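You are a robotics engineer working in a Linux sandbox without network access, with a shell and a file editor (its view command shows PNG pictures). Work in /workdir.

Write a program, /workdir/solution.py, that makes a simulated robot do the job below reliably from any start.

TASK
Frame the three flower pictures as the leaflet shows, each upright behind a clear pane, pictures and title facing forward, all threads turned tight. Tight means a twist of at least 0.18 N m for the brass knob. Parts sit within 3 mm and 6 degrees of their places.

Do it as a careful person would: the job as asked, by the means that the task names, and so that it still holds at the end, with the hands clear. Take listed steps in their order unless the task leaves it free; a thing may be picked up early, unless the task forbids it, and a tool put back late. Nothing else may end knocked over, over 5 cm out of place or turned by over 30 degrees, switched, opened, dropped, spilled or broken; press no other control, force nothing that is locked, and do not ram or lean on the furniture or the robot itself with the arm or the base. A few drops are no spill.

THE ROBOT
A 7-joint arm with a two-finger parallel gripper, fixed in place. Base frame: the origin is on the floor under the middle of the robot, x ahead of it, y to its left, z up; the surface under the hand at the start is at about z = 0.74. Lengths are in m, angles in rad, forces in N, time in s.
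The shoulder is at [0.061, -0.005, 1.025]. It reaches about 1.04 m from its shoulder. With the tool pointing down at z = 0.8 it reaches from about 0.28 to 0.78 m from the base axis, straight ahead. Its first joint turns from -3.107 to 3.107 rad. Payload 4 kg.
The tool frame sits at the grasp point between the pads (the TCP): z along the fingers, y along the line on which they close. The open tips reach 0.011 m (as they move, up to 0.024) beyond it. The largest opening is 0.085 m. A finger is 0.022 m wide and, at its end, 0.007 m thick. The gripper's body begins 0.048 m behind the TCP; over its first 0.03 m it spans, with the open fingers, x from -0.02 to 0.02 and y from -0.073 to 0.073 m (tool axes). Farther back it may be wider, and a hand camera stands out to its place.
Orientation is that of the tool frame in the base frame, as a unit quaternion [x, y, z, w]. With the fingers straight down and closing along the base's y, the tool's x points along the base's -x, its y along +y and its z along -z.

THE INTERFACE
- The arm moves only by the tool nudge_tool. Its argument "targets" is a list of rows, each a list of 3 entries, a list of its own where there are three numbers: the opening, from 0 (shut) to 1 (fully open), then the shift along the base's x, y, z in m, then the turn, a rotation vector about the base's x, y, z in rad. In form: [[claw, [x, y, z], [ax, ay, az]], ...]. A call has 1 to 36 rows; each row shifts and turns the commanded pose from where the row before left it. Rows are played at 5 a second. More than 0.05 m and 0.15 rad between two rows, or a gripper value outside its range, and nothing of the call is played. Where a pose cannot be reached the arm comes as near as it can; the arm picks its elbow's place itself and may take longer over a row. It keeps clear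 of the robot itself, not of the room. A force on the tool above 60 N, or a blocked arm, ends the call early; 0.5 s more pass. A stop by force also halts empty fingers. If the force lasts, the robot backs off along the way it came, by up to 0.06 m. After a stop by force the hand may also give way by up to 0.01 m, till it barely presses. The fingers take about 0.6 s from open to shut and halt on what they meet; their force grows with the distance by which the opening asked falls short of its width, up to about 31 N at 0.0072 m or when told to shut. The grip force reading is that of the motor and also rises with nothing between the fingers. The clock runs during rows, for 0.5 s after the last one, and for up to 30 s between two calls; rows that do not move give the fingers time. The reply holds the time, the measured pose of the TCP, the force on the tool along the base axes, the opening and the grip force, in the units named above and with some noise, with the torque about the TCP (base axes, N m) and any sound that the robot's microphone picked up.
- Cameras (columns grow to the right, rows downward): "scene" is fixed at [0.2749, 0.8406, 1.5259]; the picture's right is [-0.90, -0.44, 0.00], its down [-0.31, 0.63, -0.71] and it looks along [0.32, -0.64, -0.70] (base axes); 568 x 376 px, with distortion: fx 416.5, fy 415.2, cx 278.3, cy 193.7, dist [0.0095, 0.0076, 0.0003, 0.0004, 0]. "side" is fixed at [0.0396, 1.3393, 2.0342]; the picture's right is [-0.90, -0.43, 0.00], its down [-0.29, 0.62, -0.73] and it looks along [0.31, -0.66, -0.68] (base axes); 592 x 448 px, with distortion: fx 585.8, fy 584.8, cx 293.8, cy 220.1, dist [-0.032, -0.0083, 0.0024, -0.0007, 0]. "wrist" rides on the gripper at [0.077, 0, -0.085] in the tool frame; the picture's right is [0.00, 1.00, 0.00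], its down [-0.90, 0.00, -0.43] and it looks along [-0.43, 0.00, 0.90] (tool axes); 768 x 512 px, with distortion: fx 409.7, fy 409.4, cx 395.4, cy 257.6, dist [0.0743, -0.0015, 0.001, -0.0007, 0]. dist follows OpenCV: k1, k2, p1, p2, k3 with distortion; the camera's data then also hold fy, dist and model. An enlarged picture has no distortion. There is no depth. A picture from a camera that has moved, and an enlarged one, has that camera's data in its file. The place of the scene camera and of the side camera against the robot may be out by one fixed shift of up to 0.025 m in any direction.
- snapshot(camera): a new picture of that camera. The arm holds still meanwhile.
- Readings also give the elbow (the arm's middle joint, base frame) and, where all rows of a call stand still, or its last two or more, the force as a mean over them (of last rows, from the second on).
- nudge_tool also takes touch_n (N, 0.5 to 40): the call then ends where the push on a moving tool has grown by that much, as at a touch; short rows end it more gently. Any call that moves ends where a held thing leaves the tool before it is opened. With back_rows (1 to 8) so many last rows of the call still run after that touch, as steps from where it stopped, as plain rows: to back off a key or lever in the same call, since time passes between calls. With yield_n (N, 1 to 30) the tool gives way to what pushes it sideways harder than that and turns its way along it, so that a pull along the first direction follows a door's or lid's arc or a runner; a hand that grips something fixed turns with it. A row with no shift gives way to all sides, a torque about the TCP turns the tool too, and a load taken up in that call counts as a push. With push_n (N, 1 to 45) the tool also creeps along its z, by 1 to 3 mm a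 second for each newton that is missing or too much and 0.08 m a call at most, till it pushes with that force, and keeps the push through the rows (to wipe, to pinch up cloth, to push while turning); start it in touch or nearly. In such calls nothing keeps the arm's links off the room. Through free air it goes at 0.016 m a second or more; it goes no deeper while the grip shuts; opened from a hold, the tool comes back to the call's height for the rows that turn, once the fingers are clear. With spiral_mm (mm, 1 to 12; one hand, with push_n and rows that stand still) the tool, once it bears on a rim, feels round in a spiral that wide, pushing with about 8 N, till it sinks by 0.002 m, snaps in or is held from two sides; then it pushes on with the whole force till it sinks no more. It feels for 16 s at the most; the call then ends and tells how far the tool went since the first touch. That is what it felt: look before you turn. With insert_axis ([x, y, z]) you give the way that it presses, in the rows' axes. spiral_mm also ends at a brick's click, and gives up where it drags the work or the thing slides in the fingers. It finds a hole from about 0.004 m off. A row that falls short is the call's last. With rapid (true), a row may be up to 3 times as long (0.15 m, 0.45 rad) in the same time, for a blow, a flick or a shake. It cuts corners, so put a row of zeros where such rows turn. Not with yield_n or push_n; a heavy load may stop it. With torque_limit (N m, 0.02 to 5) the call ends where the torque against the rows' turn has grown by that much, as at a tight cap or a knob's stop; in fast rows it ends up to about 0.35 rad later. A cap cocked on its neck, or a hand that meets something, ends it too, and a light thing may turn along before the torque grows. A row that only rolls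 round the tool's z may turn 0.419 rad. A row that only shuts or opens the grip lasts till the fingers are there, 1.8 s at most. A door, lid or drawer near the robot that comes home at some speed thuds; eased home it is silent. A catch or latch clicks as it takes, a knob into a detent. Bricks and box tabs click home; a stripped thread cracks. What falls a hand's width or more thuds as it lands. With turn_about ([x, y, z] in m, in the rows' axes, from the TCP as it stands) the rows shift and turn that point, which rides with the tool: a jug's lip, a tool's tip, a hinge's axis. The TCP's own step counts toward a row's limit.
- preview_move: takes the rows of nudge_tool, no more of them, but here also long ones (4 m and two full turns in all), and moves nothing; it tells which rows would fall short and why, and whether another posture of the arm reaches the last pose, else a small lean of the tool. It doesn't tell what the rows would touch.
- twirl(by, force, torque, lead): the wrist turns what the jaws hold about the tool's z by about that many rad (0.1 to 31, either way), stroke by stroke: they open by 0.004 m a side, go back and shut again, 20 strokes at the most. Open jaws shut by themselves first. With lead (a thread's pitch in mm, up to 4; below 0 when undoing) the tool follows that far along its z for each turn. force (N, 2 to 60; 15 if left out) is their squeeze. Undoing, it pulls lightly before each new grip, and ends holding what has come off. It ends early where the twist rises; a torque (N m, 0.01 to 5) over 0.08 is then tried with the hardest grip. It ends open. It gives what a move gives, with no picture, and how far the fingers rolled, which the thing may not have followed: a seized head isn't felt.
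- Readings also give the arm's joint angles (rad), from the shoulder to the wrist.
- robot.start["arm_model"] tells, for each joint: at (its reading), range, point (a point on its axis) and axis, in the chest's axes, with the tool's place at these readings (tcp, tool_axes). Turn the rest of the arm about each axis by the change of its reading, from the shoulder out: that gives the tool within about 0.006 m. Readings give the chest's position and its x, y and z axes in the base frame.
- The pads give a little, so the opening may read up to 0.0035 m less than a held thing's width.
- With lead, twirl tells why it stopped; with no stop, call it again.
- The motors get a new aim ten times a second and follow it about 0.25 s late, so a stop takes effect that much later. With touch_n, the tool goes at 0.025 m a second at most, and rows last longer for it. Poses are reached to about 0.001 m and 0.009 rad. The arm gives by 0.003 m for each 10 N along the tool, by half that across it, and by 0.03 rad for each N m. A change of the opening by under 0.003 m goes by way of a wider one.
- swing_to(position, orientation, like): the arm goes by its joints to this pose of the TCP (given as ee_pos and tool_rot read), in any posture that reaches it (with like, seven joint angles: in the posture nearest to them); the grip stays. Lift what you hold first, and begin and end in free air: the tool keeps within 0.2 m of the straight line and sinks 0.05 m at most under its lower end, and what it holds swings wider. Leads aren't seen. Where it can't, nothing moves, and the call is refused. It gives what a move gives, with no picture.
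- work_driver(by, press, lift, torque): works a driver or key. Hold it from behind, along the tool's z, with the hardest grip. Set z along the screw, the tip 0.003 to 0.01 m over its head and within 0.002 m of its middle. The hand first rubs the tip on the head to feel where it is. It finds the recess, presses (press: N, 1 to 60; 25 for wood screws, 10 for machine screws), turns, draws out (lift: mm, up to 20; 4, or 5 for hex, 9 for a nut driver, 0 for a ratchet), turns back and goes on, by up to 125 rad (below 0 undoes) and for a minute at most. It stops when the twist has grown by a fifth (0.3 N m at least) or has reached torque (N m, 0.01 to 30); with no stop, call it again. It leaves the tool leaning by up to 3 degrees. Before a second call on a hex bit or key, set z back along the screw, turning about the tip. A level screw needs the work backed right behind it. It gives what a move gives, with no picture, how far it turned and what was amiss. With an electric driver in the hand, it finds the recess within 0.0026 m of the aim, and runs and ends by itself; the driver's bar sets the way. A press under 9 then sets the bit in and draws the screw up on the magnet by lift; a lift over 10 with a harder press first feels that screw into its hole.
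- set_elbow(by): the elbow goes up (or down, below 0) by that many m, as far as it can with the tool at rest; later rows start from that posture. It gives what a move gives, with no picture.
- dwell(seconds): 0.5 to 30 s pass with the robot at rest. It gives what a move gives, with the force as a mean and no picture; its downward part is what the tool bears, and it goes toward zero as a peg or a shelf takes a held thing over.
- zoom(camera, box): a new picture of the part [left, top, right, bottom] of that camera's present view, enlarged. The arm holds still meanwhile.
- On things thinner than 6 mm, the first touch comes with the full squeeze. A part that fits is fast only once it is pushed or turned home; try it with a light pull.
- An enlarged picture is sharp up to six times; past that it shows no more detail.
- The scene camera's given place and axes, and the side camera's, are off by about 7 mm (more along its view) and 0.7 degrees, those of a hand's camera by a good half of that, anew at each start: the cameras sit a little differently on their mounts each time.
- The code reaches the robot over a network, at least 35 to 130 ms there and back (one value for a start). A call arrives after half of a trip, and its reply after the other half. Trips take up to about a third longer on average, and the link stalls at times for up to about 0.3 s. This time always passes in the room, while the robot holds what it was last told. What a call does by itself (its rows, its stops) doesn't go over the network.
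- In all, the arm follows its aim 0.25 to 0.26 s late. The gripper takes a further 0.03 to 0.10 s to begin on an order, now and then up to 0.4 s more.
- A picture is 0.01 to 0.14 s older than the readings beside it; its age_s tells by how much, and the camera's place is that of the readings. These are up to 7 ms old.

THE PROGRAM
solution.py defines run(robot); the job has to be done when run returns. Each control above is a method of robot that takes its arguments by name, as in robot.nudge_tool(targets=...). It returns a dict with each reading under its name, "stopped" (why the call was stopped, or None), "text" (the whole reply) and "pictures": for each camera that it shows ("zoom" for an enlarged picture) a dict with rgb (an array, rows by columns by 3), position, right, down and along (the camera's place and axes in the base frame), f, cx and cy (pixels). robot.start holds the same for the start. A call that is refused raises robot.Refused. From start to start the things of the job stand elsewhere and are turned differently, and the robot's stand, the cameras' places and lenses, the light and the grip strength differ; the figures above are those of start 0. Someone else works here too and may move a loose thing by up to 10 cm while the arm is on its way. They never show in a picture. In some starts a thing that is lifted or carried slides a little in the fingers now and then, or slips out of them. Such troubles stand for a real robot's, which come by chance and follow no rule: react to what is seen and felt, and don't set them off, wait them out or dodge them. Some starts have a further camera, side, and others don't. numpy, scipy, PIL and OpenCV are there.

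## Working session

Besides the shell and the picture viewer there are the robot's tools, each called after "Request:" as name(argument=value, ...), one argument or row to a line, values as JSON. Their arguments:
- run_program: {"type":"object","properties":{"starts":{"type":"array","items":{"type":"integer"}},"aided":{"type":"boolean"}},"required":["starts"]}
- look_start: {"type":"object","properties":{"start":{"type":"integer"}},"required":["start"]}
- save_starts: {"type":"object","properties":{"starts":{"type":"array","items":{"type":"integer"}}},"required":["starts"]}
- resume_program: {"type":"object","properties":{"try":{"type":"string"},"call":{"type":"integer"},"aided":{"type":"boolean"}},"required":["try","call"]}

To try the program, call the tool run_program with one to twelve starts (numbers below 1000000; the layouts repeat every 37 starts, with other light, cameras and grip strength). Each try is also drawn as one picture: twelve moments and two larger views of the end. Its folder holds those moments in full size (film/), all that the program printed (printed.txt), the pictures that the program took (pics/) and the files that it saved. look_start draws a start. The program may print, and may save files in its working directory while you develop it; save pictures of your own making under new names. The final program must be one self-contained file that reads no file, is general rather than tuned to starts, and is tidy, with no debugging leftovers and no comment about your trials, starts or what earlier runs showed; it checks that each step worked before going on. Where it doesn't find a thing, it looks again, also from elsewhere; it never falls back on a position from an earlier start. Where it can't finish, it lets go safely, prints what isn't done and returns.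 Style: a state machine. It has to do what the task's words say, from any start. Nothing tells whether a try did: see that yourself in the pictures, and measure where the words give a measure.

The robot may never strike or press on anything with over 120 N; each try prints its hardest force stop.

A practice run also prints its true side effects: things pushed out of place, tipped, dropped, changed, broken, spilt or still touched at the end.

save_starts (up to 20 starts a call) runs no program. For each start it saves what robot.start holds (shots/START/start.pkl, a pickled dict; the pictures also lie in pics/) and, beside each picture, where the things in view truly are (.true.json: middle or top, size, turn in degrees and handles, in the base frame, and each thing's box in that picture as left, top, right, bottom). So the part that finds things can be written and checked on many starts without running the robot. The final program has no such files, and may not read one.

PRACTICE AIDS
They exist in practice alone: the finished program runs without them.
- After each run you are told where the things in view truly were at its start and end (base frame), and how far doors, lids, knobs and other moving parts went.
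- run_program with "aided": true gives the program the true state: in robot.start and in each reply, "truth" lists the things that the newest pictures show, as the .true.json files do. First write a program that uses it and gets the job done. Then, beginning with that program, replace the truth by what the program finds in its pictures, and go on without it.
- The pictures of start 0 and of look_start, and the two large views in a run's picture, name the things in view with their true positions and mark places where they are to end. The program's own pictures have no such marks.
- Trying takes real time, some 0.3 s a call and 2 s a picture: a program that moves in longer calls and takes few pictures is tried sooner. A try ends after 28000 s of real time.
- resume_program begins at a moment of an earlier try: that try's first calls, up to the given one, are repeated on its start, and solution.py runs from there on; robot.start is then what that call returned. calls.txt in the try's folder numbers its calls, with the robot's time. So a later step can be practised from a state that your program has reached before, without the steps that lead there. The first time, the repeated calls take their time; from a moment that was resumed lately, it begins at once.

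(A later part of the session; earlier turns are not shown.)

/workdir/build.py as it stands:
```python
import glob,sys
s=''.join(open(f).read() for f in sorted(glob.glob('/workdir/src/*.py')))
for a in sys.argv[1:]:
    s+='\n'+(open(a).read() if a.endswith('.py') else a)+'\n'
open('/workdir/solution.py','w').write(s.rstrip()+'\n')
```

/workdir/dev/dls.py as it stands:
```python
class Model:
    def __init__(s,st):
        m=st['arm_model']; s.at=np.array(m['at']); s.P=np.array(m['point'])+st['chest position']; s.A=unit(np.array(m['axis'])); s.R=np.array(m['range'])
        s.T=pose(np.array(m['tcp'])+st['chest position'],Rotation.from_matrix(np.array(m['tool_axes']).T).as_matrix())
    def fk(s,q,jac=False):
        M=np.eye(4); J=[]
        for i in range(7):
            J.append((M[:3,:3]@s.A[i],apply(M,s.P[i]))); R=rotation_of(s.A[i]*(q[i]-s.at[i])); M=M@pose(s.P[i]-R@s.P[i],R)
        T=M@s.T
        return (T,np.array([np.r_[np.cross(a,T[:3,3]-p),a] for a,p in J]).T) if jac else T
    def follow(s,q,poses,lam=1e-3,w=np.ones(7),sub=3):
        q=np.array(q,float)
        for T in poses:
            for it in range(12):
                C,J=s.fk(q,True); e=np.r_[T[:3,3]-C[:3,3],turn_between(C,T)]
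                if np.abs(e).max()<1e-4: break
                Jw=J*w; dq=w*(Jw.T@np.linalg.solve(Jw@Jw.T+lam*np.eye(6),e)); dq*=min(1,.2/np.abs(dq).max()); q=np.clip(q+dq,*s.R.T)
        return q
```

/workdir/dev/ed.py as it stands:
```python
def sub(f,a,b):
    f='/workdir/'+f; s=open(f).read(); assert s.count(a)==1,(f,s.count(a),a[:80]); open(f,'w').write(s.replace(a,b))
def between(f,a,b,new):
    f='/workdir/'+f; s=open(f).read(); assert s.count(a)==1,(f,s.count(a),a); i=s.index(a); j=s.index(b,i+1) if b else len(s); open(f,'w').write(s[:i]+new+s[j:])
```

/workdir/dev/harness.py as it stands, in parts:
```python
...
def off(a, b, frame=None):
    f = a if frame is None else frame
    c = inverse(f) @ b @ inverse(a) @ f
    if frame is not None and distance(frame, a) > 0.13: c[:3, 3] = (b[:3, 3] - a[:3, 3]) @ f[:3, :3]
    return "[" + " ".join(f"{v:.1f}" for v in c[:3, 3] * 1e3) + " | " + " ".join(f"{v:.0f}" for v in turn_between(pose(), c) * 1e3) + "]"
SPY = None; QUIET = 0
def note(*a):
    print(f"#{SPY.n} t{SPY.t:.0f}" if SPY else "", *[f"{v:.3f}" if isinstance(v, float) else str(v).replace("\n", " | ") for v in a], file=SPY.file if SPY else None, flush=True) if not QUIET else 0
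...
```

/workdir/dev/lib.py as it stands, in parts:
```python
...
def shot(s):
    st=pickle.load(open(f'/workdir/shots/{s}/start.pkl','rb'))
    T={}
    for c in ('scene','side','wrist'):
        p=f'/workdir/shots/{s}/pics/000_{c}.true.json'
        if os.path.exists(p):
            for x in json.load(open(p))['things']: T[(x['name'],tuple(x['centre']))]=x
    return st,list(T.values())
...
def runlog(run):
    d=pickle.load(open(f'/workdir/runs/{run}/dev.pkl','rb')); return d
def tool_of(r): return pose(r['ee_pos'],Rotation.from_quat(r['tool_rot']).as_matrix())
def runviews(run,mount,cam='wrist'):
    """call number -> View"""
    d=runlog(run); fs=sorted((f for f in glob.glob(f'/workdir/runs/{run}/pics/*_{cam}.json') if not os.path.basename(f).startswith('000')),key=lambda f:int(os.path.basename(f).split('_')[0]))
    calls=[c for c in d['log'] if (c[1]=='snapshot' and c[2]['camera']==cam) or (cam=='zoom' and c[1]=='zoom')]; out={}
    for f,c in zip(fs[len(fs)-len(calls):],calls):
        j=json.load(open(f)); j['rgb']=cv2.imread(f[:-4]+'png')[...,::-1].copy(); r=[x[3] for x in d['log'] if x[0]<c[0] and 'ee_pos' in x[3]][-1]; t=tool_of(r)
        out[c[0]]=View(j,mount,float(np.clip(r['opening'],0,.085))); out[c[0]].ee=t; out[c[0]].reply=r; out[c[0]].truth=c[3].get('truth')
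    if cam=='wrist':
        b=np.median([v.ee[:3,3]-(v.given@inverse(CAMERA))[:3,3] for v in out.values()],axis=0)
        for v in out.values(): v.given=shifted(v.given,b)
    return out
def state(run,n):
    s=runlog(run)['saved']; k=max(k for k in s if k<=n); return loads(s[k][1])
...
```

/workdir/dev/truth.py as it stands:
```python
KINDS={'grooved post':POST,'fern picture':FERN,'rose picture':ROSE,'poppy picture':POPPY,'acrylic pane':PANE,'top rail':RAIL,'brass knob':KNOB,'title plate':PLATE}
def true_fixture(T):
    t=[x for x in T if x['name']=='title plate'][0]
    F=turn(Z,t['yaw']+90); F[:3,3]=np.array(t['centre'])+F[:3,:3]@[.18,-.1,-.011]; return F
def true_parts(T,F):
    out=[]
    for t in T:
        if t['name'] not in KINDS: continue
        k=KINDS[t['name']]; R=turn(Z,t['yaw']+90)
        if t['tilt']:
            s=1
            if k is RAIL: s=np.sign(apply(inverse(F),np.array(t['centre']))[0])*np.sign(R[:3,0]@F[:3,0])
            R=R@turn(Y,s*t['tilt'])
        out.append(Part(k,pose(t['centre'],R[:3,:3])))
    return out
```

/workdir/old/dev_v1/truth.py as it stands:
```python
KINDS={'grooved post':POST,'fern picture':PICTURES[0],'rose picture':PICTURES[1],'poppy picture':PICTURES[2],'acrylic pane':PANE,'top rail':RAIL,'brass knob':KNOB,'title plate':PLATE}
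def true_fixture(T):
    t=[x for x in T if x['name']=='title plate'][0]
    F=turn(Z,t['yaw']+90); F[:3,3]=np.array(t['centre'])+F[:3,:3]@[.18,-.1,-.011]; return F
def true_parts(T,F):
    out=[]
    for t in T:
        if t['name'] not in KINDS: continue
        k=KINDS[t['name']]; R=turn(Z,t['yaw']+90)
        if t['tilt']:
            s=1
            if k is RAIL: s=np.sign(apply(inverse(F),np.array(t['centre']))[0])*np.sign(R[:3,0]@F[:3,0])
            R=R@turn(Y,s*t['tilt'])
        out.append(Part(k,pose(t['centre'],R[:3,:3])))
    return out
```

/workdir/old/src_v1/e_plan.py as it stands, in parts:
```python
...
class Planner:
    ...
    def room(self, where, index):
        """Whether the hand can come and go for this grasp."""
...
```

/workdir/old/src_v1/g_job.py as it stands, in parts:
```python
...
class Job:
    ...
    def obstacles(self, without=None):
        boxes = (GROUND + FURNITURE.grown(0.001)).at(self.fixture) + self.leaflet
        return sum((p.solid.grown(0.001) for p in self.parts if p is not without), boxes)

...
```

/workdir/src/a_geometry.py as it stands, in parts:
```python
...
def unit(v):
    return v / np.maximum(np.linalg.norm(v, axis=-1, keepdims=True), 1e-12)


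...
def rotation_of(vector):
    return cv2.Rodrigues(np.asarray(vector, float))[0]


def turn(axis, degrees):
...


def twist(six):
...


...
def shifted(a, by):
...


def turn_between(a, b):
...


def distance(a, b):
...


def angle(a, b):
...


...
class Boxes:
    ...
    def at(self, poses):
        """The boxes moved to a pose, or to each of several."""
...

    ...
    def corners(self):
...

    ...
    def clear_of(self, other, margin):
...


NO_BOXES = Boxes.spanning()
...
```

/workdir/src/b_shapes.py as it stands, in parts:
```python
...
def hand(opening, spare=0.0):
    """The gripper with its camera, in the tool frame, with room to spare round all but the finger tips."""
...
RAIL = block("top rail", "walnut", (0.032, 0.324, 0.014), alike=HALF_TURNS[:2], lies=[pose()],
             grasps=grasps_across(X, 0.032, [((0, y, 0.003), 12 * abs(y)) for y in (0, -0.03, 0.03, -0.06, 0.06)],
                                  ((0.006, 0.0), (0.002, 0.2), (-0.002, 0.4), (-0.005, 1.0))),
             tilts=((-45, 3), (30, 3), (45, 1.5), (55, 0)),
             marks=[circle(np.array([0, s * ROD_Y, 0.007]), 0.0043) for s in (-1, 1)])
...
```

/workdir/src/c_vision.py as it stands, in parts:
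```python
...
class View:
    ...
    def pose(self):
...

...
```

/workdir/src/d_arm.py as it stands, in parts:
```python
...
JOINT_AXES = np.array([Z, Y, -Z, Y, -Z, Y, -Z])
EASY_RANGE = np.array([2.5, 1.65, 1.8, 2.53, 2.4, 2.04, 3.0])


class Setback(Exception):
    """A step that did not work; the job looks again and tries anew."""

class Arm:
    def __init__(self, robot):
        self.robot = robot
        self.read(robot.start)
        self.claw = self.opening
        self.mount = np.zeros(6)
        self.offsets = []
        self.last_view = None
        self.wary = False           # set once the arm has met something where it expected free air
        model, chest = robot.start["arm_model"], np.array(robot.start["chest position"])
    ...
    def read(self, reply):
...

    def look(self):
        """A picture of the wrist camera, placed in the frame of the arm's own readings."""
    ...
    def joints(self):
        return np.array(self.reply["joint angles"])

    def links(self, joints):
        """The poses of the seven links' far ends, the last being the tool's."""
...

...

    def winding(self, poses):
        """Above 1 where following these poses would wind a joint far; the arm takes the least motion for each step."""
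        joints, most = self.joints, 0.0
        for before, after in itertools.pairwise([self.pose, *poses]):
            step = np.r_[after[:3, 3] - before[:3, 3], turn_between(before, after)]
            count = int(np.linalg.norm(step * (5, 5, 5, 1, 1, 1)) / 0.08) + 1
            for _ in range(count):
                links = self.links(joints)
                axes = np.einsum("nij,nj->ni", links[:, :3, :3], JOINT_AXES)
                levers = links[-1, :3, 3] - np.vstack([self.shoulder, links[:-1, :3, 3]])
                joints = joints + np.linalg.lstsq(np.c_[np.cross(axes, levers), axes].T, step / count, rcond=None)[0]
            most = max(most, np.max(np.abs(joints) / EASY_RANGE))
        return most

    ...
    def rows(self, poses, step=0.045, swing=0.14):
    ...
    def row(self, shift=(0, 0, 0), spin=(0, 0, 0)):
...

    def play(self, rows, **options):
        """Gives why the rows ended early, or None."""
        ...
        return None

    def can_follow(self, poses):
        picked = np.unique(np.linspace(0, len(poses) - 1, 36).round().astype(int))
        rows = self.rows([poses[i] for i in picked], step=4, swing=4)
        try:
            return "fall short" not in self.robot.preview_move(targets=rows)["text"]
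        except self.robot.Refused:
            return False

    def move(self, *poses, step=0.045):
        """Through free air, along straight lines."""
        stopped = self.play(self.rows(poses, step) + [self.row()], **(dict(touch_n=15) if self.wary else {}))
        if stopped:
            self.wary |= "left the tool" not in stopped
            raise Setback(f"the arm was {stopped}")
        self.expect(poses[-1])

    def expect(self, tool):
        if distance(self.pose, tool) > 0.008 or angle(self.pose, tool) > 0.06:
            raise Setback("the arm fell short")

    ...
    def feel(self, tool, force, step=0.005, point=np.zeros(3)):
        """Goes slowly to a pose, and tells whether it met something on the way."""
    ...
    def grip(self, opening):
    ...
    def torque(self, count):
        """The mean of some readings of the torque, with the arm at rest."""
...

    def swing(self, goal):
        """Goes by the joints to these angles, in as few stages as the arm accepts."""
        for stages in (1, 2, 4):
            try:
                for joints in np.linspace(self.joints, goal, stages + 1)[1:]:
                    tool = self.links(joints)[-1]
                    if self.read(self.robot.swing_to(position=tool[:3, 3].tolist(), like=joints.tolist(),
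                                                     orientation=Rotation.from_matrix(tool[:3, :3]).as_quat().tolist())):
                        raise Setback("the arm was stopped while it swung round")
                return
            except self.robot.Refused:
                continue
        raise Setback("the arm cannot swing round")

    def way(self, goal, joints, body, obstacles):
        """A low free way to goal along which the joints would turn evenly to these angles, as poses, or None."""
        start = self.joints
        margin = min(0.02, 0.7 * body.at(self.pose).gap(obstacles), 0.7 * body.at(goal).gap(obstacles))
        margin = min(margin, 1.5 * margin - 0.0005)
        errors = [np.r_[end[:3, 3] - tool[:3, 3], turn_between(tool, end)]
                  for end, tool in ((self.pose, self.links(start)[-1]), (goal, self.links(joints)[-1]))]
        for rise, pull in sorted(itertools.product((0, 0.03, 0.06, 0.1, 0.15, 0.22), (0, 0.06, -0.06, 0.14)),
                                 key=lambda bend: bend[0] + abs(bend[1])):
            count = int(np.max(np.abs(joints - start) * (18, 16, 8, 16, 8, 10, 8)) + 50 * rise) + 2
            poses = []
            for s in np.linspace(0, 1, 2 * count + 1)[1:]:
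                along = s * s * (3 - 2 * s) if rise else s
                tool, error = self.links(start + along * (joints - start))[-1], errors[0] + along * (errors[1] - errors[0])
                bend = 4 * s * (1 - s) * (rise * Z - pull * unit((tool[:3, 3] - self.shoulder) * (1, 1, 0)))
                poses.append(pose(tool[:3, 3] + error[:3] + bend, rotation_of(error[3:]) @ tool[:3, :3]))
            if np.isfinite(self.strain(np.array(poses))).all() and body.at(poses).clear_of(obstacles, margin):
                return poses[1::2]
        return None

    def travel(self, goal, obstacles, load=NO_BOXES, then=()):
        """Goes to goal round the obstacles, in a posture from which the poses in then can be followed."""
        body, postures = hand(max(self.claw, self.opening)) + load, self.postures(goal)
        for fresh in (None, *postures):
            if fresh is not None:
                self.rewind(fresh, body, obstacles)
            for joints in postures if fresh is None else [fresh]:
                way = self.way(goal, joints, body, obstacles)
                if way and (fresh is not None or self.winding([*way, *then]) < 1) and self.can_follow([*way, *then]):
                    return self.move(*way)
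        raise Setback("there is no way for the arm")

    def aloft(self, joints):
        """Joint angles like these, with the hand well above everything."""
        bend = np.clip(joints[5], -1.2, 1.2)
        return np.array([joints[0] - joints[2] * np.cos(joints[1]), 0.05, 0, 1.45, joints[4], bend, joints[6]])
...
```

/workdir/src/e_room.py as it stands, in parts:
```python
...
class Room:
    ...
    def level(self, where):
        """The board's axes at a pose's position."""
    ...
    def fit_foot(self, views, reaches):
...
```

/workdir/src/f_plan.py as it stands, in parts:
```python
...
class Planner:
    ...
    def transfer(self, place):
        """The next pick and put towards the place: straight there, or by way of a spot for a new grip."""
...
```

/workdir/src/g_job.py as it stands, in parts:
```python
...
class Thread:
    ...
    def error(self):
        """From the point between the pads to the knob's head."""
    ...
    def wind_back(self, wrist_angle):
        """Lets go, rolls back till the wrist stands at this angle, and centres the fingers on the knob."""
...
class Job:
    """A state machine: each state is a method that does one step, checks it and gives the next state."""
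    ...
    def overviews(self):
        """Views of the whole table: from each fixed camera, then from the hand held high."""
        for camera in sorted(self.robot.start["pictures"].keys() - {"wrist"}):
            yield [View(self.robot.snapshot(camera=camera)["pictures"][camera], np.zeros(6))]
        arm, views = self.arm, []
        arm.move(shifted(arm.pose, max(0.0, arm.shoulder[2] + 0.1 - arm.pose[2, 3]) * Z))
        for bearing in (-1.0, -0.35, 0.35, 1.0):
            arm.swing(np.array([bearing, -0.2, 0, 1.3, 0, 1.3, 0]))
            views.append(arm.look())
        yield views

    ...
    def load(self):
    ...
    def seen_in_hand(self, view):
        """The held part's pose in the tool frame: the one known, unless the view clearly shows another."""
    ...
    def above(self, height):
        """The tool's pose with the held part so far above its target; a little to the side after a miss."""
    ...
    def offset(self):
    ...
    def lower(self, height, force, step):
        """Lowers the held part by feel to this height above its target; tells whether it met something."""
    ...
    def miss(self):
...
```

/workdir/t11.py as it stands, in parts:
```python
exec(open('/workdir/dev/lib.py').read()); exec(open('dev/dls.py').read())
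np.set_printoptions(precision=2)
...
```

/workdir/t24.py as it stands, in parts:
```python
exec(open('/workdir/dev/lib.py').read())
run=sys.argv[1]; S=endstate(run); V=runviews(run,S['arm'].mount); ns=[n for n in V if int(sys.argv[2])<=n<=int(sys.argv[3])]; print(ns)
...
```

```bash
cd /workdir; cp -r src old/src_017; python - <<'E'
exec(open('/workdir/dev/ed.py').read())
f='src/d_arm.py'
sub(f,'''EASY_RANGE = np.array([2.5, 1.65, 1.8, 2.53, 2.4, 2.04, 3.0])
''','''FULL_RANGE = np.array([3.0, 2.15, 3.0, 2.53, 3.0, 2.04, 3.05])
EASY_RANGE = np.array([2.2, 1.5, 1.4, 2.53, 2.4, 2.04, 3.0])
ALOFT_RANGE = np.array([(-1.3, 0.25, 0, 1.25, -2.4, -1.2, -2.6), (1.3, 0.25, 0, 1.25, 2.4, 1.2, 2.6)])
''')
sub(f,'''    def winding(self, poses):
        """Above 1 where following these poses would wind a joint far; the arm takes the least motion for each step."""
        joints, most = self.joints, 0.0
''','''    def winding(self, poses):
        """How far each joint would be wound in following these poses; the arm takes the least motion for each step."""
        joints, most = self.joints, np.zeros(7)
''')
sub(f,'''            most = max(most, np.max(np.abs(joints) / EASY_RANGE))
''','''            most = np.maximum(most, np.abs(joints))
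''')
between(f,'''    def move(self, *poses, step=0.045):''','''    def expect(self''','''    def go(self, poses, step=0.045):
        """Through free air, along straight lines, as far as the arm gets."""
        stopped = self.play(self.rows(poses, step) + [self.row()], **(dict(touch_n=15) if self.wary else {}))
        if stopped:
            self.wary |= "left the tool" not in stopped
            raise Setback(f"the arm was {stopped}")

    def move(self, *poses, step=0.045):
        self.go(poses, step)
        self.expect(poses[-1])

''')
between(f,'''    def swing(self, goal):''','''    def way(self''','''    def swing(self, goal):
        """Goes by the joints to these angles, in as few stages as the arm accepts, or as far as it does."""
        for stages in (1, 2, 4):
            try:
                for joints in np.linspace(self.joints, goal, stages + 1)[1:]:
                    tool = self.links(joints)[-1]
                    if self.read(self.robot.swing_to(position=tool[:3, 3].tolist(), like=joints.tolist(),
                                                     orientation=Rotation.from_matrix(tool[:3, :3]).as_quat().tolist())):
                        raise Setback("the arm was stopped while it swung round")
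                return
            except self.robot.Refused:
                continue

    def rise(self, obstacles=NO_BOXES, load=NO_BOXES):
        """Raises the whole arm about the shoulder, till the hand and its load can swing above everything."""
        body, height = self.body(load), 0.06 + np.linalg.norm(load.corners(), axis=2).max(initial=0)
        for lift in (0, 0.04, 0.08, 0.12):
            start = shifted(self.pose, lift * Z - self.shoulder)
            out = start[:3, 3]
            degrees = np.degrees(np.arcsin(min(0.9, height / np.linalg.norm(out))) - np.arcsin(unit(out)[2]))
            poses = [shifted(self.pose, up * Z) for up in np.arange(0.02, lift + 0.01, 0.02)]
            poses += [shifted(turn(unit(np.cross(out, Z)), by) @ start, self.shoulder) for by in np.arange(2, degrees + 2, 2)]
            if not poses:
                return
            if body.at(poses).clear_of(obstacles, berth(body, obstacles, self.pose)):
                self.go(poses[1::2] or poses)
                break
        if self.pose[2, 3] < self.shoulder[2] + height - 0.05:
            raise Setback("the arm cannot rise")

    def body(self, load):
        return hand(max(self.claw, self.opening)) + load

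''')
sub(f,'''        start = self.joints
        margin = min(0.02, 0.7 * body.at(self.pose).gap(obstacles), 0.7 * body.at(goal).gap(obstacles))
        margin = min(margin, 1.5 * margin - 0.0005)
''','''        start, margin = self.joints, berth(body, obstacles, self.pose, goal)
''')
between(f,'''    def travel(self''',None,'''    def travel(self, goal, obstacles, load=NO_BOXES, then=()):
        """Goes to goal round the obstacles, in a posture from which the poses in then can be followed."""
        postures = self.postures(goal)
        for fresh in (None, *postures, np.zeros(7)):
            if fresh is not None:
                self.rise(obstacles, load)
                self.swing(np.clip(fresh, *ALOFT_RANGE))
                postures = sorted(postures, key=lambda joints: np.abs(joints - self.joints).sum())
            for joints in postures:
                way = self.way(goal, joints, self.body(load), obstacles)
                if way and np.all(self.winding([*way, *then]) < (EASY_RANGE if fresh is None else FULL_RANGE)) \\
                        and self.can_follow([*way, *then]):
                    return self.move(*way)
        raise Setback("there is no way for the arm")
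''')
sub(f,'''class Arm:
''','''def berth(body, obstacles, *ends):
    """The gap to keep on a way between these poses."""
    gap = min(0.02, 0.7 * body.at(ends).gap(obstacles))
    return min(gap, 1.5 * gap - 0.0005)


class Arm:
''')
f='src/g_job.py'
sub(f,'''        arm.move(shifted(arm.pose, max(0.0, arm.shoulder[2] + 0.1 - arm.pose[2, 3]) * Z))
''','''        arm.rise()
''')
E
cat > t12.py <<'E'
exec(open('/workdir/dev/lib.py').read()); exec(open('dev/dls.py').read())
np.set_printoptions(precision=2)
class Sim:
    class Refused(Exception): pass
    def __init__(s,st): s.start=st; s.M=Model(st); s.q=np.array(st['joint angles']); s.swings=0; s.rows=0
    def reply(s):
        T=s.M.fk(s.q); return {'ee_pos':T[:3,3],'tool_rot':Rotation.from_matrix(T[:3,:3]).as_quat(),'opening':.03,'joint angles':s.q.copy(),'stopped':None}
    def poses(s,targets):
        T=s.M.fk(s.q); ps=[]
        for c,d,w in targets:
            n=int(max(np.linalg.norm(d)/.025,np.linalg.norm(w)/.07))+1
            for k in range(n): T=pose(T[:3,3]+np.array(d)/n,rotation_of(np.array(w)/n)@T[:3,:3]); ps.append(T)
        return ps
    def nudge_tool(s,targets,**k): s.q=s.M.follow(s.q,s.poses(targets)); s.rows+=len(targets); return s.reply()
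    def preview_move(s,targets):
        ps=s.poses(targets); q=s.M.follow(s.q,ps); T=s.M.fk(q); return dict(text='fall short' if distance(T,ps[-1])>.004 or angle(T,ps[-1])>.03 else 'ok')
    def swing_to(s,position,orientation,like): s.swings+=1; s.q=s.M.follow(like,[pose(position,Rotation.from_quat(orientation).as_matrix())]); return s.reply()
for run in sys.argv[1:]:
    d=runlog(run); L=d['log']; st=shot(int(run.split('start')[1]))[0]; sim=Sim(st); arm=Arm(sim); room=state(run,40)['room']; room.parts=[]; t=time.time()
    goals=[]
    for i,(n,name,kw,r) in enumerate(L):
        if name=='snapshot' and kw['camera']=='wrist' and n<445:
            p=[x[3] for x in L[:i] if 'ee_pos' in x[3]][-1]; prev=[x[1] for x in L[max(0,i-4):i]]
            goals.append((n,tool_of(p),'preview_move' in prev))
    for n,g,trav in goals:
        a,c=sim.swings,sim.rows
        try:
            if trav: arm.travel(g,room.obstacles())
            else: arm.move(g)
        except Setback as e: print(n,'SETBACK',e)
        if trav and sim.swings>a: print(n,sim.q,'want',arm.postures(g)[0],'swing'*(sim.swings-a),sim.rows-c)
    print(run,len(goals),'swings',sim.swings,'rows',sim.rows,time.time()-t)
E
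python t12.py 015_start1 015_start2 015_start5 015_start16 015_start19 015_start7 2>&1 | cut -c1-200
```

```text
39 [ 0.29  0.62 -0.01  2.36 -1.86 -1.18  0.17] want [ 0.3   0.62  0.    2.36 -1.86 -1.18  0.17] swing 25
43 [-0.73  0.57 -0.    1.81 -0.01  1.02 -0.06] want [-0.72  0.57  0.    1.81 -0.01  1.02 -0.06] swing 23
74 [ 0.31  0.76  0.03  2.3  -1.1  -1.34  0.07] want [ 0.3   0.76  0.    2.3  -1.1  -1.36  0.07] swing 28
105 [ 0.51  1.05  0.06  1.91 -2.34 -1.49  0.18] want [ 0.47  1.05  0.    1.9  -2.32 -1.53  0.15] swing 29
115 [-0.41  0.16 -0.01  2.06 -0.    0.91  0.13] want [-0.39  0.16  0.    2.06 -0.    0.91  0.13] swing 26
015_start1 76 swings 5 rows 1287 19.490472316741943
20 [ 1.67  0.71 -0.11  1.61  0.95  1.49 -2.42] want [ 1.75  0.7   0.    1.61  0.9   1.44 -2.39] swing 17
113 [-1.17  1.36 -0.09  2.3   1.67 -1.52  0.51] want [-1.09  1.35  0.    2.3   1.65 -1.62  0.52] swing 36
015_start2 57 swings 2 rows 1197 23.238171577453613
24 [ 0.53  0.59 -0.01  2.27 -1.36 -1.    0.32] want [ 0.54  0.59  0.    2.27 -1.36 -0.99  0.32] swing 23
334 [-0.15  1.06  0.    1.52 -1.11  1.16  2.52] want [-0.16  1.06  0.    1.52 -1.11  1.16  2.52] swing 30
015_start5 77 swings 2 rows 1306 17.943588495254517
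20 [ 1.38  0.69 -0.01  2.32 -2.04 -1.37  0.13] want [ 1.39  0.69  0.    2.32 -2.04 -1.36  0.14] swing 24
40 [ 1.61  0.49 -0.13  2.23  0.7   1.29 -2.87] want [ 1.71  0.49  0.    2.23  0.67  1.25 -2.82] swing 25
94 [ 1.33  0.35 -0.02  2.3   0.99  1.24 -2.66] want [ 1.35  0.35  0.    2.3   0.98  1.24 -2.66] swing 23
015_start16 24 swings 3 rows 639 7.658268451690674
35 [ 1.44  0.29 -0.12  2.24 -1.23 -0.59  0.75] want [ 1.55  0.28  0.    2.24 -1.22 -0.56  0.73] swing 20
43 [ 0.22  0.77  0.    1.45 -0.08  1.27 -0.19] want [ 0.22  0.77  0.    1.45 -0.08  1.27 -0.19] swing 16
015_start19 42 swings 2 rows 690 9.082257986068726
015_start7 43 swings 0 rows 822 9.02994179725647
```

```bash
cd /workdir; cat > dev/x1.py <<'E'
_insert=Job.insert
def tail(r): return r['text'].split('1.0]]')[-1][:400].replace('\n',' | ')
def spiral(self,mm,push):
    arm=self.arm; t0=arm.reply['time']
    arm.play([arm.row()]*2,push_n=push,spiral_mm=mm,insert_axis=[0,0,-1])
    note('SPIRAL',mm,push,round(arm.reply['time']-t0,1),*self.miss(),tail(arm.reply))
def insert(self):
    t=self.transfer; arm=self.arm
    if t.part.kind is not RAIL or not t.place: return _insert(self)
    trials=[(0,0,0,2,5),(.0012,0,0,2,5),(0,.0028,0,3,5),(-.002,-.002,0,3,8),(0,0,.008,2,8),(0,0,0,1,5)]
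    target=t.target
    for i,(dx,dy,yaw,mm,push) in enumerate(trials):
        t.target=target@twist((dx,dy,0,0,0,yaw)); note('TRIAL',i)
        if i:
            arm.feel(self.above(t.entry+.025),8); note('lifted',*self.miss())
            for stops in ((0.011, 0.005), (0.0035,), (0.0025,)):
                for s in stops: arm.play(arm.rows([shifted(self.above(t.entry),s*Z)],.005),touch_n=6)
            note('over',*self.miss())
        for k in range(4):
            self.lower(-.003,5,.002)
            if self.offset()[2]<.002: break
            spiral(self,mm,push)
        view=arm.look(); foot,share=self.room.fit_foot([view],[.004,.002,.001,.001]); note('foot',share,off(self.room.foot,foot)); self.seen_in_hand(view)
    t.target=target
    return self.release
Job.insert=insert
def steps(th,sign,n,label,stop=9):
    arm=th.arm; p0=arm.pose; out=[]
    for i in range(n):
        arm.play([arm.row(spin=-sign*.04*Z)],turn_about=(arm.pose[:3,:3]@th.head).tolist())
        out.append(f"{-turn_between(p0,arm.pose)[2]:.2f}:{arm.reply['torque'][2]:.2f}")
        if sign*arm.reply['torque'][2]>stop: break
    note(label,' '.join(out),'rest',arm.torque(4),arm.reply['wrist_force'],arm.reply['grasp_force'],th.error()*1e3)
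def level_grip(th,lead):
    arm=th.arm; closing=arm.pose[:3,1]
    past=np.arctan2(np.cross(th.level,closing)@arm.pose[:3,2],th.level@closing); past=(past+np.pi/2)%np.pi-np.pi/2
    options=arm.wrist_angle+past+lead+np.array([-np.pi,0,np.pi])
    th.wind_back(options[np.abs(options).argmin()]); note('idle',arm.torque(4)); arm.grip(0.0); note('gripped',arm.torque(3))
def tighten(self):
    th=self.thread; arm=self.arm
    if not self.tight:
        level_grip(th,0); steps(th,1,24,'FWD',.33); p=arm.pose
        arm.grip(th.width+.012); arm.move(shifted(p,.0)); level_grip(th,0); steps(th,-1,22,'BACK')
        level_grip(th,0.3); t0=arm.reply['time']
        arm.read(SPY.twirl(by=3,force=10,torque=.26,lead=1)); arm.claw=arm.opening; note('TWIRL',arm.reply['time']-t0,th.error()*1e3,tail(arm.reply))
        level_grip(th,0); steps(th,1,16,'FWD2',.33)
    else:
        level_grip(th,0.3); t0=arm.reply['time']
        arm.read(SPY.twirl(by=3,force=10,torque=.26,lead=1)); arm.claw=arm.opening; note('TWIRL',arm.reply['time']-t0,th.error()*1e3,tail(arm.reply))
    self.tight.append(self.transfer.place)
    return self.release
Job.tighten=tighten
E
python build.py dev/truth.py dev/harness.py dev/run2.py "ONLY=[0,3,10,11]" LIMIT=1500 dev/x1.py; python -c "import solution"
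```

```text
(no output)
```

Request:
run_program(
  starts=[1,2,5],
)

```text
start 1: the program ran to its end; ended at 688 s after 385 calls; force stops 0; side effects: none; picture: runs/018_start1/film.png
truly, at the start (base frame, m): grooved post middle [0.305, -0.207, 0.766], turned -135.0 degrees; grooved post middle [0.267, -0.245, 0.766], turned -135.0 degrees; grooved post middle [0.228, -0.284, 0.766], turned -135.0 degrees; grooved post middle [0.189, -0.323, 0.766], turned -135.0 degrees; fern picture middle [0.75, 0.12, 0.808], turned -135.0 degrees; acrylic pane middle [0.325, -0.347, 0.808], turned -135.0 degrees; rose picture middle [0.622, 0.148, 0.808], turned -135.0 degrees; acrylic pane middle [0.364, -0.385, 0.808], turned -135.0 degrees; poppy picture middle [0.771, -0.014, 0.808], turned -135.0 degrees; acrylic pane middle [0.403, -0.424, 0.808], turned -135.0 degrees; top rail middle [0.655, -0.219, 0.759], turned -123.0 degrees; title plate middle [0.502, 0.028, 0.763], turned -135.0 degrees; brass knob middle [0.172, -0.202, 0.755], turned 154.0 degrees; brass knob middle [0.346, -0.176, 0.767], turned -9.0 degrees; frame foot middle [0.553, -0.164, 0.831], turned -135.0 degrees; framing board middle [0.516, -0.127, 0.753], turned -135.0 degrees
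truly, at the end (base frame, m): grooved post middle [0.312, -0.237, 0.766], turned -136.0 degrees; grooved post middle [0.266, -0.246, 0.766], turned -135.0 degrees; grooved post middle [0.66, -0.069, 0.829], turned -135.0 degrees; grooved post middle [0.457, -0.272, 0.829], turned -136.0 degrees; fern picture middle [0.75, 0.12, 0.808], turned -135.0 degrees; acrylic pane middle [0.325, -0.347, 0.808], turned -135.0 degrees; rose picture middle [0.622, 0.148, 0.808], turned -135.0 degrees; acrylic pane middle [0.364, -0.386, 0.808], turned -135.0 degrees; poppy picture middle [0.771, -0.014, 0.808], turned -135.0 degrees; acrylic pane middle [0.403, -0.425, 0.808], turned -135.0 degrees; top rail middle [0.558, -0.171, 0.893], turned -135.0 degrees; title plate middle [0.502, 0.028, 0.763], turned -135.0 degrees; brass knob middle [0.172, -0.202, 0.755], turned 154.0 degrees; brass knob middle [0.66, -0.068, 0.915], turned 5.0 degrees; frame foot middle [0.553, -0.164, 0.831], turned -135.0 degrees; framing board middle [0.516, -0.128, 0.753], turned -135.0 degrees
The frame is built. Not seen in place at the end: title plate, rose picture.

start 2: the program ran to its end; ended at 692 s after 387 calls; force stops 0; side effects: none; picture: runs/018_start2/film.png
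truly, at the start (base frame, m): grooved post middle [0.412, 0.07, 0.766], turned -90.0 degrees; grooved post middle [0.412, 0.015, 0.766], turned -90.0 degrees; grooved post middle [0.412, -0.04, 0.766], turned -90.0 degrees; grooved post middle [0.412, -0.095, 0.766], turned -90.0 degrees; fern picture middle [0.495, 0.615, 0.808], turned -90.0 degrees; acrylic pane middle [0.525, -0.015, 0.808], turned -90.0 degrees; rose picture middle [0.385, 0.545, 0.808], turned -90.0 degrees; acrylic pane middle [0.58, -0.015, 0.808], turned -90.0 degrees; poppy picture middle [0.605, 0.535, 0.808], turned -90.0 degrees; acrylic pane middle [0.635, -0.015, 0.808], turned -90.0 degrees; top rail middle [0.43, 0.279, 0.759], turned 86.0 degrees; title plate middle [0.385, 0.375, 0.763], turned -90.0 degrees; brass knob middle [0.308, 0.398, 0.755], turned -136.0 degrees; brass knob middle [0.646, 0.086, 0.767], turned 128.0 degrees; framing board middle [0.505, 0.275, 0.753], turned -90.0 degrees; frame foot middle [0.557, 0.275, 0.831], turned -90.0 degrees
truly, at the end (base frame, m): grooved post middle [0.564, 0.419, 0.829], turned -90.0 degrees; grooved post middle [0.412, 0.015, 0.766], turned -90.0 degrees; grooved post middle [0.564, 0.131, 0.829], turned -90.0 degrees; grooved post middle [0.412, -0.095, 0.766], turned -90.0 degrees; fern picture middle [0.495, 0.615, 0.808], turned -90.0 degrees; acrylic pane middle [0.525, -0.015, 0.808], turned -90.0 degrees; rose picture middle [0.385, 0.545, 0.808], turned -90.0 degrees; acrylic pane middle [0.58, -0.015, 0.808], turned -90.0 degrees; poppy picture middle [0.605, 0.535, 0.808], turned -90.0 degrees; acrylic pane middle [0.635, -0.015, 0.808], turned -90.0 degrees; top rail middle [0.564, 0.276, 0.893], turned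 90.0 degrees; title plate middle [0.385, 0.375, 0.763], turned -90.0 degrees; brass knob middle [0.564, 0.42, 0.919], turned 149.0 degrees; brass knob middle [0.646, 0.086, 0.767], turned 128.0 degrees; frame foot middle [0.556, 0.276, 0.831], turned -90.0 degrees; framing board middle [0.505, 0.275, 0.753], turned -90.0 degrees
The frame is built. Not seen in place at the end: title plate, rose picture.

start 5: the program ran to its end; ended at 611 s after 361 calls; force stops 0; side effects: none; picture: runs/018_start5/film.png
truly, at the start (base frame, m): grooved post middle [0.562, 0.02, 0.766], turned -90.0 degrees; grooved post middle [0.562, -0.035, 0.766], turned -90.0 degrees; grooved post middle [0.562, -0.09, 0.766], turned -90.0 degrees; grooved post middle [0.562, -0.145, 0.766], turned -90.0 degrees; fern picture middle [0.645, 0.565, 0.808], turned -90.0 degrees; acrylic pane middle [0.675, -0.065, 0.808], turned -90.0 degrees; rose picture middle [0.535, 0.495, 0.808], turned -90.0 degrees; acrylic pane middle [0.73, -0.065, 0.808], turned -90.0 degrees; poppy picture middle [0.755, 0.485, 0.808], turned -90.0 degrees; acrylic pane middle [0.785, -0.065, 0.808], turned -90.0 degrees; top rail middle [0.61, 0.225, 0.759], turned -90.0 degrees; title plate middle [0.535, 0.325, 0.763], turned -90.0 degrees; brass knob middle [0.7, 0.008, 0.767], turned 128.0 degrees; brass knob middle [0.517, 0.236, 0.767], turned -112.0 degrees; framing board middle [0.655, 0.225, 0.753], turned -90.0 degrees; frame foot middle [0.707, 0.225, 0.831], turned -90.0 degrees
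truly, at the end (base frame, m): grooved post middle [0.714, 0.37, 0.829], turned -90.0 degrees; grooved post middle [0.562, -0.035, 0.766], turned -90.0 degrees; grooved post middle [0.562, -0.09, 0.766], turned -90.0 degrees; grooved post middle [0.715, 0.082, 0.829], turned 90.0 degrees; fern picture middle [0.645, 0.565, 0.808], turned -90.0 degrees; acrylic pane middle [0.675, -0.065, 0.808], turned -90.0 degrees; rose picture middle [0.535, 0.495, 0.808], turned -90.0 degrees; acrylic pane middle [0.73, -0.065, 0.808], turned -90.0 degrees; poppy picture middle [0.755, 0.485, 0.808], turned -90.0 degrees; acrylic pane middle [0.785, -0.065, 0.808], turned -90.0 degrees; top rail middle [0.716, 0.225, 0.893], turned -90.0 degrees; title plate middle [0.535, 0.325, 0.763], turned -90.0 degrees; brass knob middle [0.7, 0.008, 0.767], turned 128.0 degrees; brass knob middle [0.715, 0.369, 0.916], turned 113.0 degrees; frame foot middle [0.707, 0.225, 0.831], turned -90.0 degrees; framing board middle [0.655, 0.225, 0.753], turned -90.0 degrees
The frame is built. Not seen in place at the end: title plate, rose picture.
```

```bash
cd /workdir; for s in 1 2 5; do echo == $s; grep -n "SETB\|REFUS\|TRIAL\|SPIRAL\|lower\|foot \|lifted" runs/018_start$s/notes.txt | awk '/TRIAL/{p=1} p||/SETB|REFUS/' | cut -d: -f2- | sed 's/the commanded pose is now the measured one//' | cut -c1-260; done
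```

```text
== 1
#48 t117 SETBACK in grasp the fingers missed the post
#74 t176 REFUSED swing_to it found no way there; nothing moved
#94 t228 SETBACK in approach the post is not where it was
#165 t341 TRIAL 0
#166 t345 lower -0.003 True [0.6 0.1 0.3] [6. 3. 2.] [-0.2, -0.1, 0.4] [0.07, -0.09, 0.06]
#167 t345 foot 0.219 [-0.7 0.8 0.0 | -0 0 -7]
#167 t345 TRIAL 1
#168 t348 lifted [-1.4 -1.7 51.3] [3. 5. 1.] [-0.2, 0.4, -0.6] [0.02, 0.03, 0.02]
#173 t354 lower -0.003 True [-0.3 -0.2 14.2] [ 2. -3.  1.] [-0.9, 0.6, -0.5] [0.07, 0.0, -0.03]
#174 t359 SPIRAL 2 5 5.800 [-1.3  0.4 -0.2] [-20.  16.  10.] [-0.1, 0.1, 1.6] [0.04, -0.02, -0.02]  | stopped in row 2: it sank and bears again, or is held from two sides; 
#175 t361 lower -0.003 True [-0.5  0.9 -0.1] [-9.  4.  3.] [0.4, 0.0, 0.7] [0.05, 0.06, 0.02]
#176 t361 foot 0.233 [0.0 0.2 0.0 | 0 -0 2]
#176 t361 TRIAL 2
#177 t363 lifted [-0.5  0.  48.5] [-13.   7.   3.] [0.0, 0.7, -0.5] [-0.01, 0.02, -0.02]
#182 t368 lower -0.003 True [-0.5 -0.2 23.9] [1. 3. 4.] [-0.6, 0.3, -1.4] [0.02, -0.05, -0.04]
#183 t375 SPIRAL 3 5 6.500 [-0.5 -0.6  0.6] [ 48. -49.  -7.] [0.7, 0.1, 0.1] [-0.08, 0.03, 0.07]  | stopped in row 2: it sank and bears again, or is held from two sides; 
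#184 t376 lower -0.003 True [ 0.1 -1.3  0.1] [ 15. -20.  -6.] [-0.4, 0.0, 0.8] [-0.11, 0.19, -0.04]
#185 t376 foot 0.219 [-0.6 0.4 0.0 | -0 0 -3]
#185 t376 TRIAL 3
#186 t381 lifted [ 0.2  0.5 46.9] [12. -9.  4.] [0.6, 0.1, -1.3] [-0.01, -0.01, 0.01]
#191 t387 lower -0.003 True [ 0.1 -0.1 23.9] [-4.  1. -6.] [-0.1, -0.2, 0.1] [0.11, -0.13, -0.04]
#192 t394 SPIRAL 3 8 6.800 [ 1.4  1.9 -0.5] [-33.  33.   2.] [0.0, 0.4, 0.3] [-0.12, 0.08, 0.05]  | stopped in row 2: it sank and bears again, or is held from two sides; 
#193 t395 lower -0.003 True [ 1.   1.7 -0.2] [-10.   9.  -0.] [0.4, -0.1, 0.4] [0.14, -0.18, -0.05]
#194 t395 foot 0.227 [-0.1 0.3 0.0 | -0 0 -2]
#194 t395 TRIAL 4
#195 t398 lifted [ 0.4 -0.2 47.5] [1. 0. 0.] [-0.8, 0.6, -1.1] [-0.06, 0.01, 0.0]
#200 t405 lower -0.003 True [0.3 0.6 7.2] [-0.  5.  0.] [-0.5, 0.0, 2.3] [-0.09, 0.11, -0.01]
#201 t410 SPIRAL 2 8 5.300 [-0.8  0.1  0.1] [ 42. -41.  -2.] [0.6, -0.5, -0.5] [0.13, -0.12, -0.1]  | stopped in row 2: it sank and bears again, or is held from two sides; 
#202 t411 lower -0.003 True [-0.1  0.1 -0.3] [ 13. -12.  -1.] [1.3, -0.6, 2.1] [-0.2, 0.12, 0.0]
#203 t411 foot 0.233 [-0.5 1.2 0.0 | -0 0 -4]
#203 t411 TRIAL 5
#204 t414 lifted [-0.6 -0.8 49.2] [  9. -11.  -3.] [0.1, -0.2, -2.4] [0.01, 0.01, 0.01]
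#209 t421 lower -0.003 False [-0.  -0.2 -0.2] [  5. -11.  -0.] [0.6, 1.9, 3.5] [0.17, -0.05, 0.02]
#210 t421 foot 0.217 [-0.3 1.0 0.0 | -0 0 -1]
#213 t424 put 0.858 [0.2 0.9 -1.9 | 5 0 -5] foot 0.810 [0.2 0.1 -0.0 | 0 -0 1] 0.000
#228 t451 lower 0.001 True [0.3 0.6 5.8] [-1. -6.  3.] [-0.1, -0.5, -0.5] [-0.04, 0.03, -0.01]
#376 t670 put 0.888 [0.3 -0.0 -0.5 | 0 0 0] foot 0.849 [0.5 -0.4 0.0 | -0 0 -0] 0.001
== 2
#52 t134 REFUSED swing_to it found no way there; nothing moved
#52 t134 REFUSED swing_to it found no way there; nothing moved
#69 t180 SETBACK in approach the post is not where it was
#124 t293 SETBACK in align the top rail has slid too far in the fingers
#139 t312 SETBACK in approach the top rail is not where it was
#163 t369 TRIAL 0
#164 t373 lower -0.003 True [-0.1  0.2  4.7] [ 6. -2.  2.] [0.5, 0.1, 0.9] [0.14, 0.0, 0.07]
#165 t390 SPIRAL 2 5 17.300 [ 1.7  0.3 -2.2] [-31.  -5. -31.] [2.2, -1.5, 4.0] [-0.05, -0.04, 0.46] 
#166 t392 lower -0.003 True [ 0.3  0.6 -1.2] [-13.  -4. -12.] [0.3, -0.4, -0.1] [0.12, -0.02, 0.1]
#167 t392 foot 0.234 [2.4 -0.3 0.0 | 0 -0 -3]
#167 t392 TRIAL 1
#168 t394 lifted [-2.3  0.3 47.3] [-2.  3.  3.] [0.1, 0.4, -1.5] [-0.09, 0.05, -0.02]
#173 t400 lower -0.003 True [-0.3  0.6 17.5] [2. 6. 6.] [-0.1, -1.2, 1.2] [-0.16, -0.01, -0.03]
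#174 t405 SPIRAL 2 5 4.900 [-0.8  1.4  5.4] [87. -1. -4.] [0.3, -0.5, 0.7] [0.08, -0.04, 0.04]  | stopped in row 2: it sank and bears again, or is held from two sides; 
#175 t407 lower -0.003 True [-0.2  0.7  0.2] [ 9.  0. -2.] [-0.1, 1.3, 1.0] [0.1, -0.02, 0.05]
#176 t407 foot 0.240 [2.8 -0.5 0.0 | 0 -0 -0]
#176 t407 TRIAL 2
#177 t409 lifted [ 0.7  0.  50.3] [11. -1. -1.] [0.8, 0.4, -0.3] [-0.09, -0.02, 0.0]
#182 t415 lower -0.003 True [-0.8  0.2 24.3] [11. -4.  4.] [-0.7, 0.4, 0.4] [-0.02, -0.03, 0.01]
#183 t421 SPIRAL 3 5 6.300 [ 0.1 -2.   0.5] [14. -1. -2.] [-0.7, -0.1, 0.0] [0.18, -0.02, -0.01]  | stopped in row 2: it sank and bears again, or is held from two sides; 
#184 t422 lower -0.003 True [ 0.2 -2.  -0. ] [6. 2. 1.] [0.4, -0.2, -0.1] [-0.14, 0.03, -0.02]
#185 t422 foot 0.212 [2.0 -0.2 0.0 | 0 -0 -1]
#185 t422 TRIAL 3
#186 t425 lifted [-0.  -0.4 49.2] [ 3.  0. -2.] [0.1, 1.1, -0.7] [-0.09, 0.06, -0.01]
#191 t431 lower -0.003 True [ 0.1  0.4 23.7] [ 3. -1. -4.] [0.1, 0.2, -0.3] [0.0, -0.02, 0.01]
#192 t436 SPIRAL 3 8 5.400 [1.  2.3 0.4] [15.  0. -2.] [1.2, -1.6, 2.4] [-0.14, -0.03, 0.08]  | stopped in row 2: it sank and bears again, or is held from two sides; 
#193 t437 lower -0.003 True [0.9 1.6 0.2] [14. -1. -2.] [-0.1, 0.2, 0.3] [-0.15, 0.01, 0.02]
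#194 t437 foot 0.210 [1.7 -0.1 0.0 | 0 -0 -4]
#194 t437 TRIAL 4
#195 t440 lifted [ 0.2  1.2 48.8] [-4.  2.  1.] [-0.5, -0.4, -1.0] [-0.09, 0.03, -0.03]
#200 t446 lower -0.003 True [ 0.2  0.2 18.2] [-1. -0. -2.] [0.5, 1.8, -1.0] [-0.11, -0.04, -0.11]
#201 t452 SPIRAL 2 8 6.300 [-1.2  0.   2.7] [49.  0. -0.] [0.8, 0.1, 0.6] [0.12, -0.02, -0.07]  | stopped in row 2: it sank and bears again, or is held from two sides; 
#202 t454 lower -0.003 False [-0.3  0.3  0.2] [15. -1. -1.] [-1.3, -0.8, 4.8] [0.22, 0.02, -0.04]
#203 t454 foot 0.177 [2.6 -0.3 0.0 | -0 0 2]
#203 t454 TRIAL 5
#204 t456 lifted [ 0.4 -1.  45.2] [-12.  -0.   3.] [-0.3, -0.2, -0.9] [-0.1, 0.0, -0.03]
#209 t464 lower -0.003 True [-0.2  0.2 -0.3] [ 7. -4.  4.] [0.1, 0.3, -0.2] [0.17, 0.0, -0.01]
#210 t464 foot 0.237 [2.7 0.3 0.0 | -0 0 1]
#213 t467 put 0.772 [0.7 0.4 5.7 | -4 0 -3] foot 0.954 [-0.4 0.1 0.0 | 0 -0 -2] 0.001
#213 t467 SETBACK in verify the top rail is not where it was put
#235 t505 lower 0.001 True [0.3 0.2 6. ] [-4.  1.  3.] [-0.4, -0.9, 0.2] [0.01, -0.01, 0.01]
#377 t671 put 0.878 [-0.8 0.1 2.6 | 0 -0 0] foot 0.526 [-0.6 1.1 0.0 | 0 -0 -0] 0.001
== 5
#116 t244 TRIAL 0
#117 t248 lower -0.003 True [0.1 0.1 0.1] [ 1. -0.  0.] [0.0, 0.1, 0.7] [0.13, -0.01, -0.01]
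#118 t248 foot 0.220 [1.1 0.7 -0.0 | -0 0 -1]
#118 t248 TRIAL 1
#119 t251 lifted [ 0.1  0.3 49.4] [ 7. -1. -0.] [0.2, 0.1, -0.8] [-0.05, -0.01, -0.01]
#124 t257 lower -0.003 True [-0.6  0.2 13.8] [5. 9. 0.] [-3.7, 0.1, -0.6] [-0.01, 0.0, -0.18]
#125 t261 SPIRAL 2 5 4.000 [-1.6  0.5 -0.1] [-19.  -5.   6.] [-0.5, -0.1, 0.9] [-0.1, 0.05, -0.06]  | stopped in row 2: it sank and bears again, or is held from two sides; 
#126 t262 lower -0.003 False [-0.9  0.7 -0.1] [-7.  2.  2.] [-1.9, 0.7, 3.8] [-0.28, 0.03, -0.09]
#127 t262 foot 0.188 [0.9 0.7 -0.0 | 0 -0 0]
#127 t262 TRIAL 2
#128 t265 lifted [ 1.1 -0.4 46.3] [-2.  1. -1.] [-0.7, -0.7, -0.8] [-0.02, -0.01, -0.01]
#133 t270 lower -0.003 True [-0.1 -0.1 23.7] [-4.  1.  1.] [0.5, 0.1, 0.7] [-0.22, -0.02, 0.05]
#134 t276 SPIRAL 3 5 6.200 [-0.4 -0.8  0.4] [77. -0.  4.] [-0.1, 0.0, 1.0] [0.08, 0.0, -0.05]  | stopped in row 2: it sank and bears again, or is held from two sides; 
#135 t277 lower -0.003 False [ 0.4 -1.  -0.1] [17.  2.  3.] [-2.9, -2.6, 4.0] [0.36, 0.04, -0.03]
#136 t277 foot 0.177 [1.1 1.2 -0.0 | 0 -0 3]
#136 t277 TRIAL 3
#137 t280 lifted [ 0.5  1.1 46.8] [-14.  -4.   2.] [-0.5, 0.4, -1.0] [0.01, -0.01, 0.04]
#142 t285 lower -0.003 True [ 0.3  0.7 23.7] [  7. -10.  -2.] [-0.2, -1.4, 1.2] [-0.21, -0.01, 0.0]
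#143 t290 SPIRAL 3 8 4.100 [ 2.   1.5 13.5] [  1. -10.   0.] [-0.2, 0.3, 1.0] [-0.08, -0.01, 0.08]  | stopped in row 2: it sank and bears again, or is held from two sides; 
#144 t291 lower -0.003 True [ 2.2  1.5 13.5] [  1. -10.   0.] [-0.4, 0.6, 0.5] [0.04, 0.01, -0.03]
#145 t297 SPIRAL 3 8 5.800 [ 1.2  4.  -0.2] [ 6. -2.  7.] [-0.3, -0.4, -0.2] [0.07, 0.01, -0.03]  | stopped in row 2: it sank and bears again, or is held from two sides; 
#146 t298 lower -0.003 False [ 1.2  1.9 -0.3] [ 7. -6.  3.] [0.9, 1.4, 2.8] [-0.23, -0.01, 0.01]
#147 t298 foot 0.145 [1.3 1.1 -0.0 | 0 -0 7]
#147 t298 TRIAL 4
#148 t301 lifted [-0.3 -2.9 46.2] [ 5. -3. -1.] [0.6, -0.8, -0.7] [-0.03, 0.01, 0.0]
#153 t308 lower -0.003 True [ 0.   1.7 -0.3] [ 7.  2. -3.] [-0.1, 0.0, 1.2] [0.24, -0.03, 0.03]
#154 t308 foot 0.154 [0.5 1.2 -0.0 | 0 -0 7]
#154 t308 TRIAL 5
#155 t311 lifted [-0.3 -0.7 49.1] [-2. -3.  7.] [-0.3, 0.0, -1.3] [0.0, 0.01, 0.01]
#160 t317 lower -0.003 True [ 0.3  0.1 11.7] [17. -2. -9.] [-0.1, -0.7, 0.9] [0.34, 0.01, 0.0]
#161 t323 SPIRAL 1 5 6.400 [-0.1 -0.8 -1. ] [-76.   3.   4.] [0.0, -0.4, 1.2] [0.26, -0.02, -0.02]  | stopped in row 2: it sank and bears again, or is held from two sides; 
#162 t325 lower -0.003 True [-0.2 -0.  -0.3] [-21.   1.  -1.] [-1.2, -0.7, 1.6] [0.41, -0.02, 0.05]
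#163 t325 foot 0.129 [0.4 0.9 -0.0 | 0 -0 14]
#166 t327 put 0.759 [-0.2 1.2 -1.3 | 5 0 0] foot 0.994 [-0.9 1.2 -0.0 | 0 -0 4] 0.002
#166 t327 == check_foot real 468
#172 t341 check foot 0.815 [-0.2 0.3 -0.0 | 0 -0 3]
#188 t365 lower 0.001 True [-0.5  0.4  7. ] [-3. -4.  1.] [-1.4, -0.2, -1.2] [0.0, 0.05, 0.01]
#355 t599 put 0.764 [-0.4 0.3 0.0 | -0 -0 -0] foot 0.769 [-0.4 0.7 -0.0 | -0 0 -2] 0.001
```

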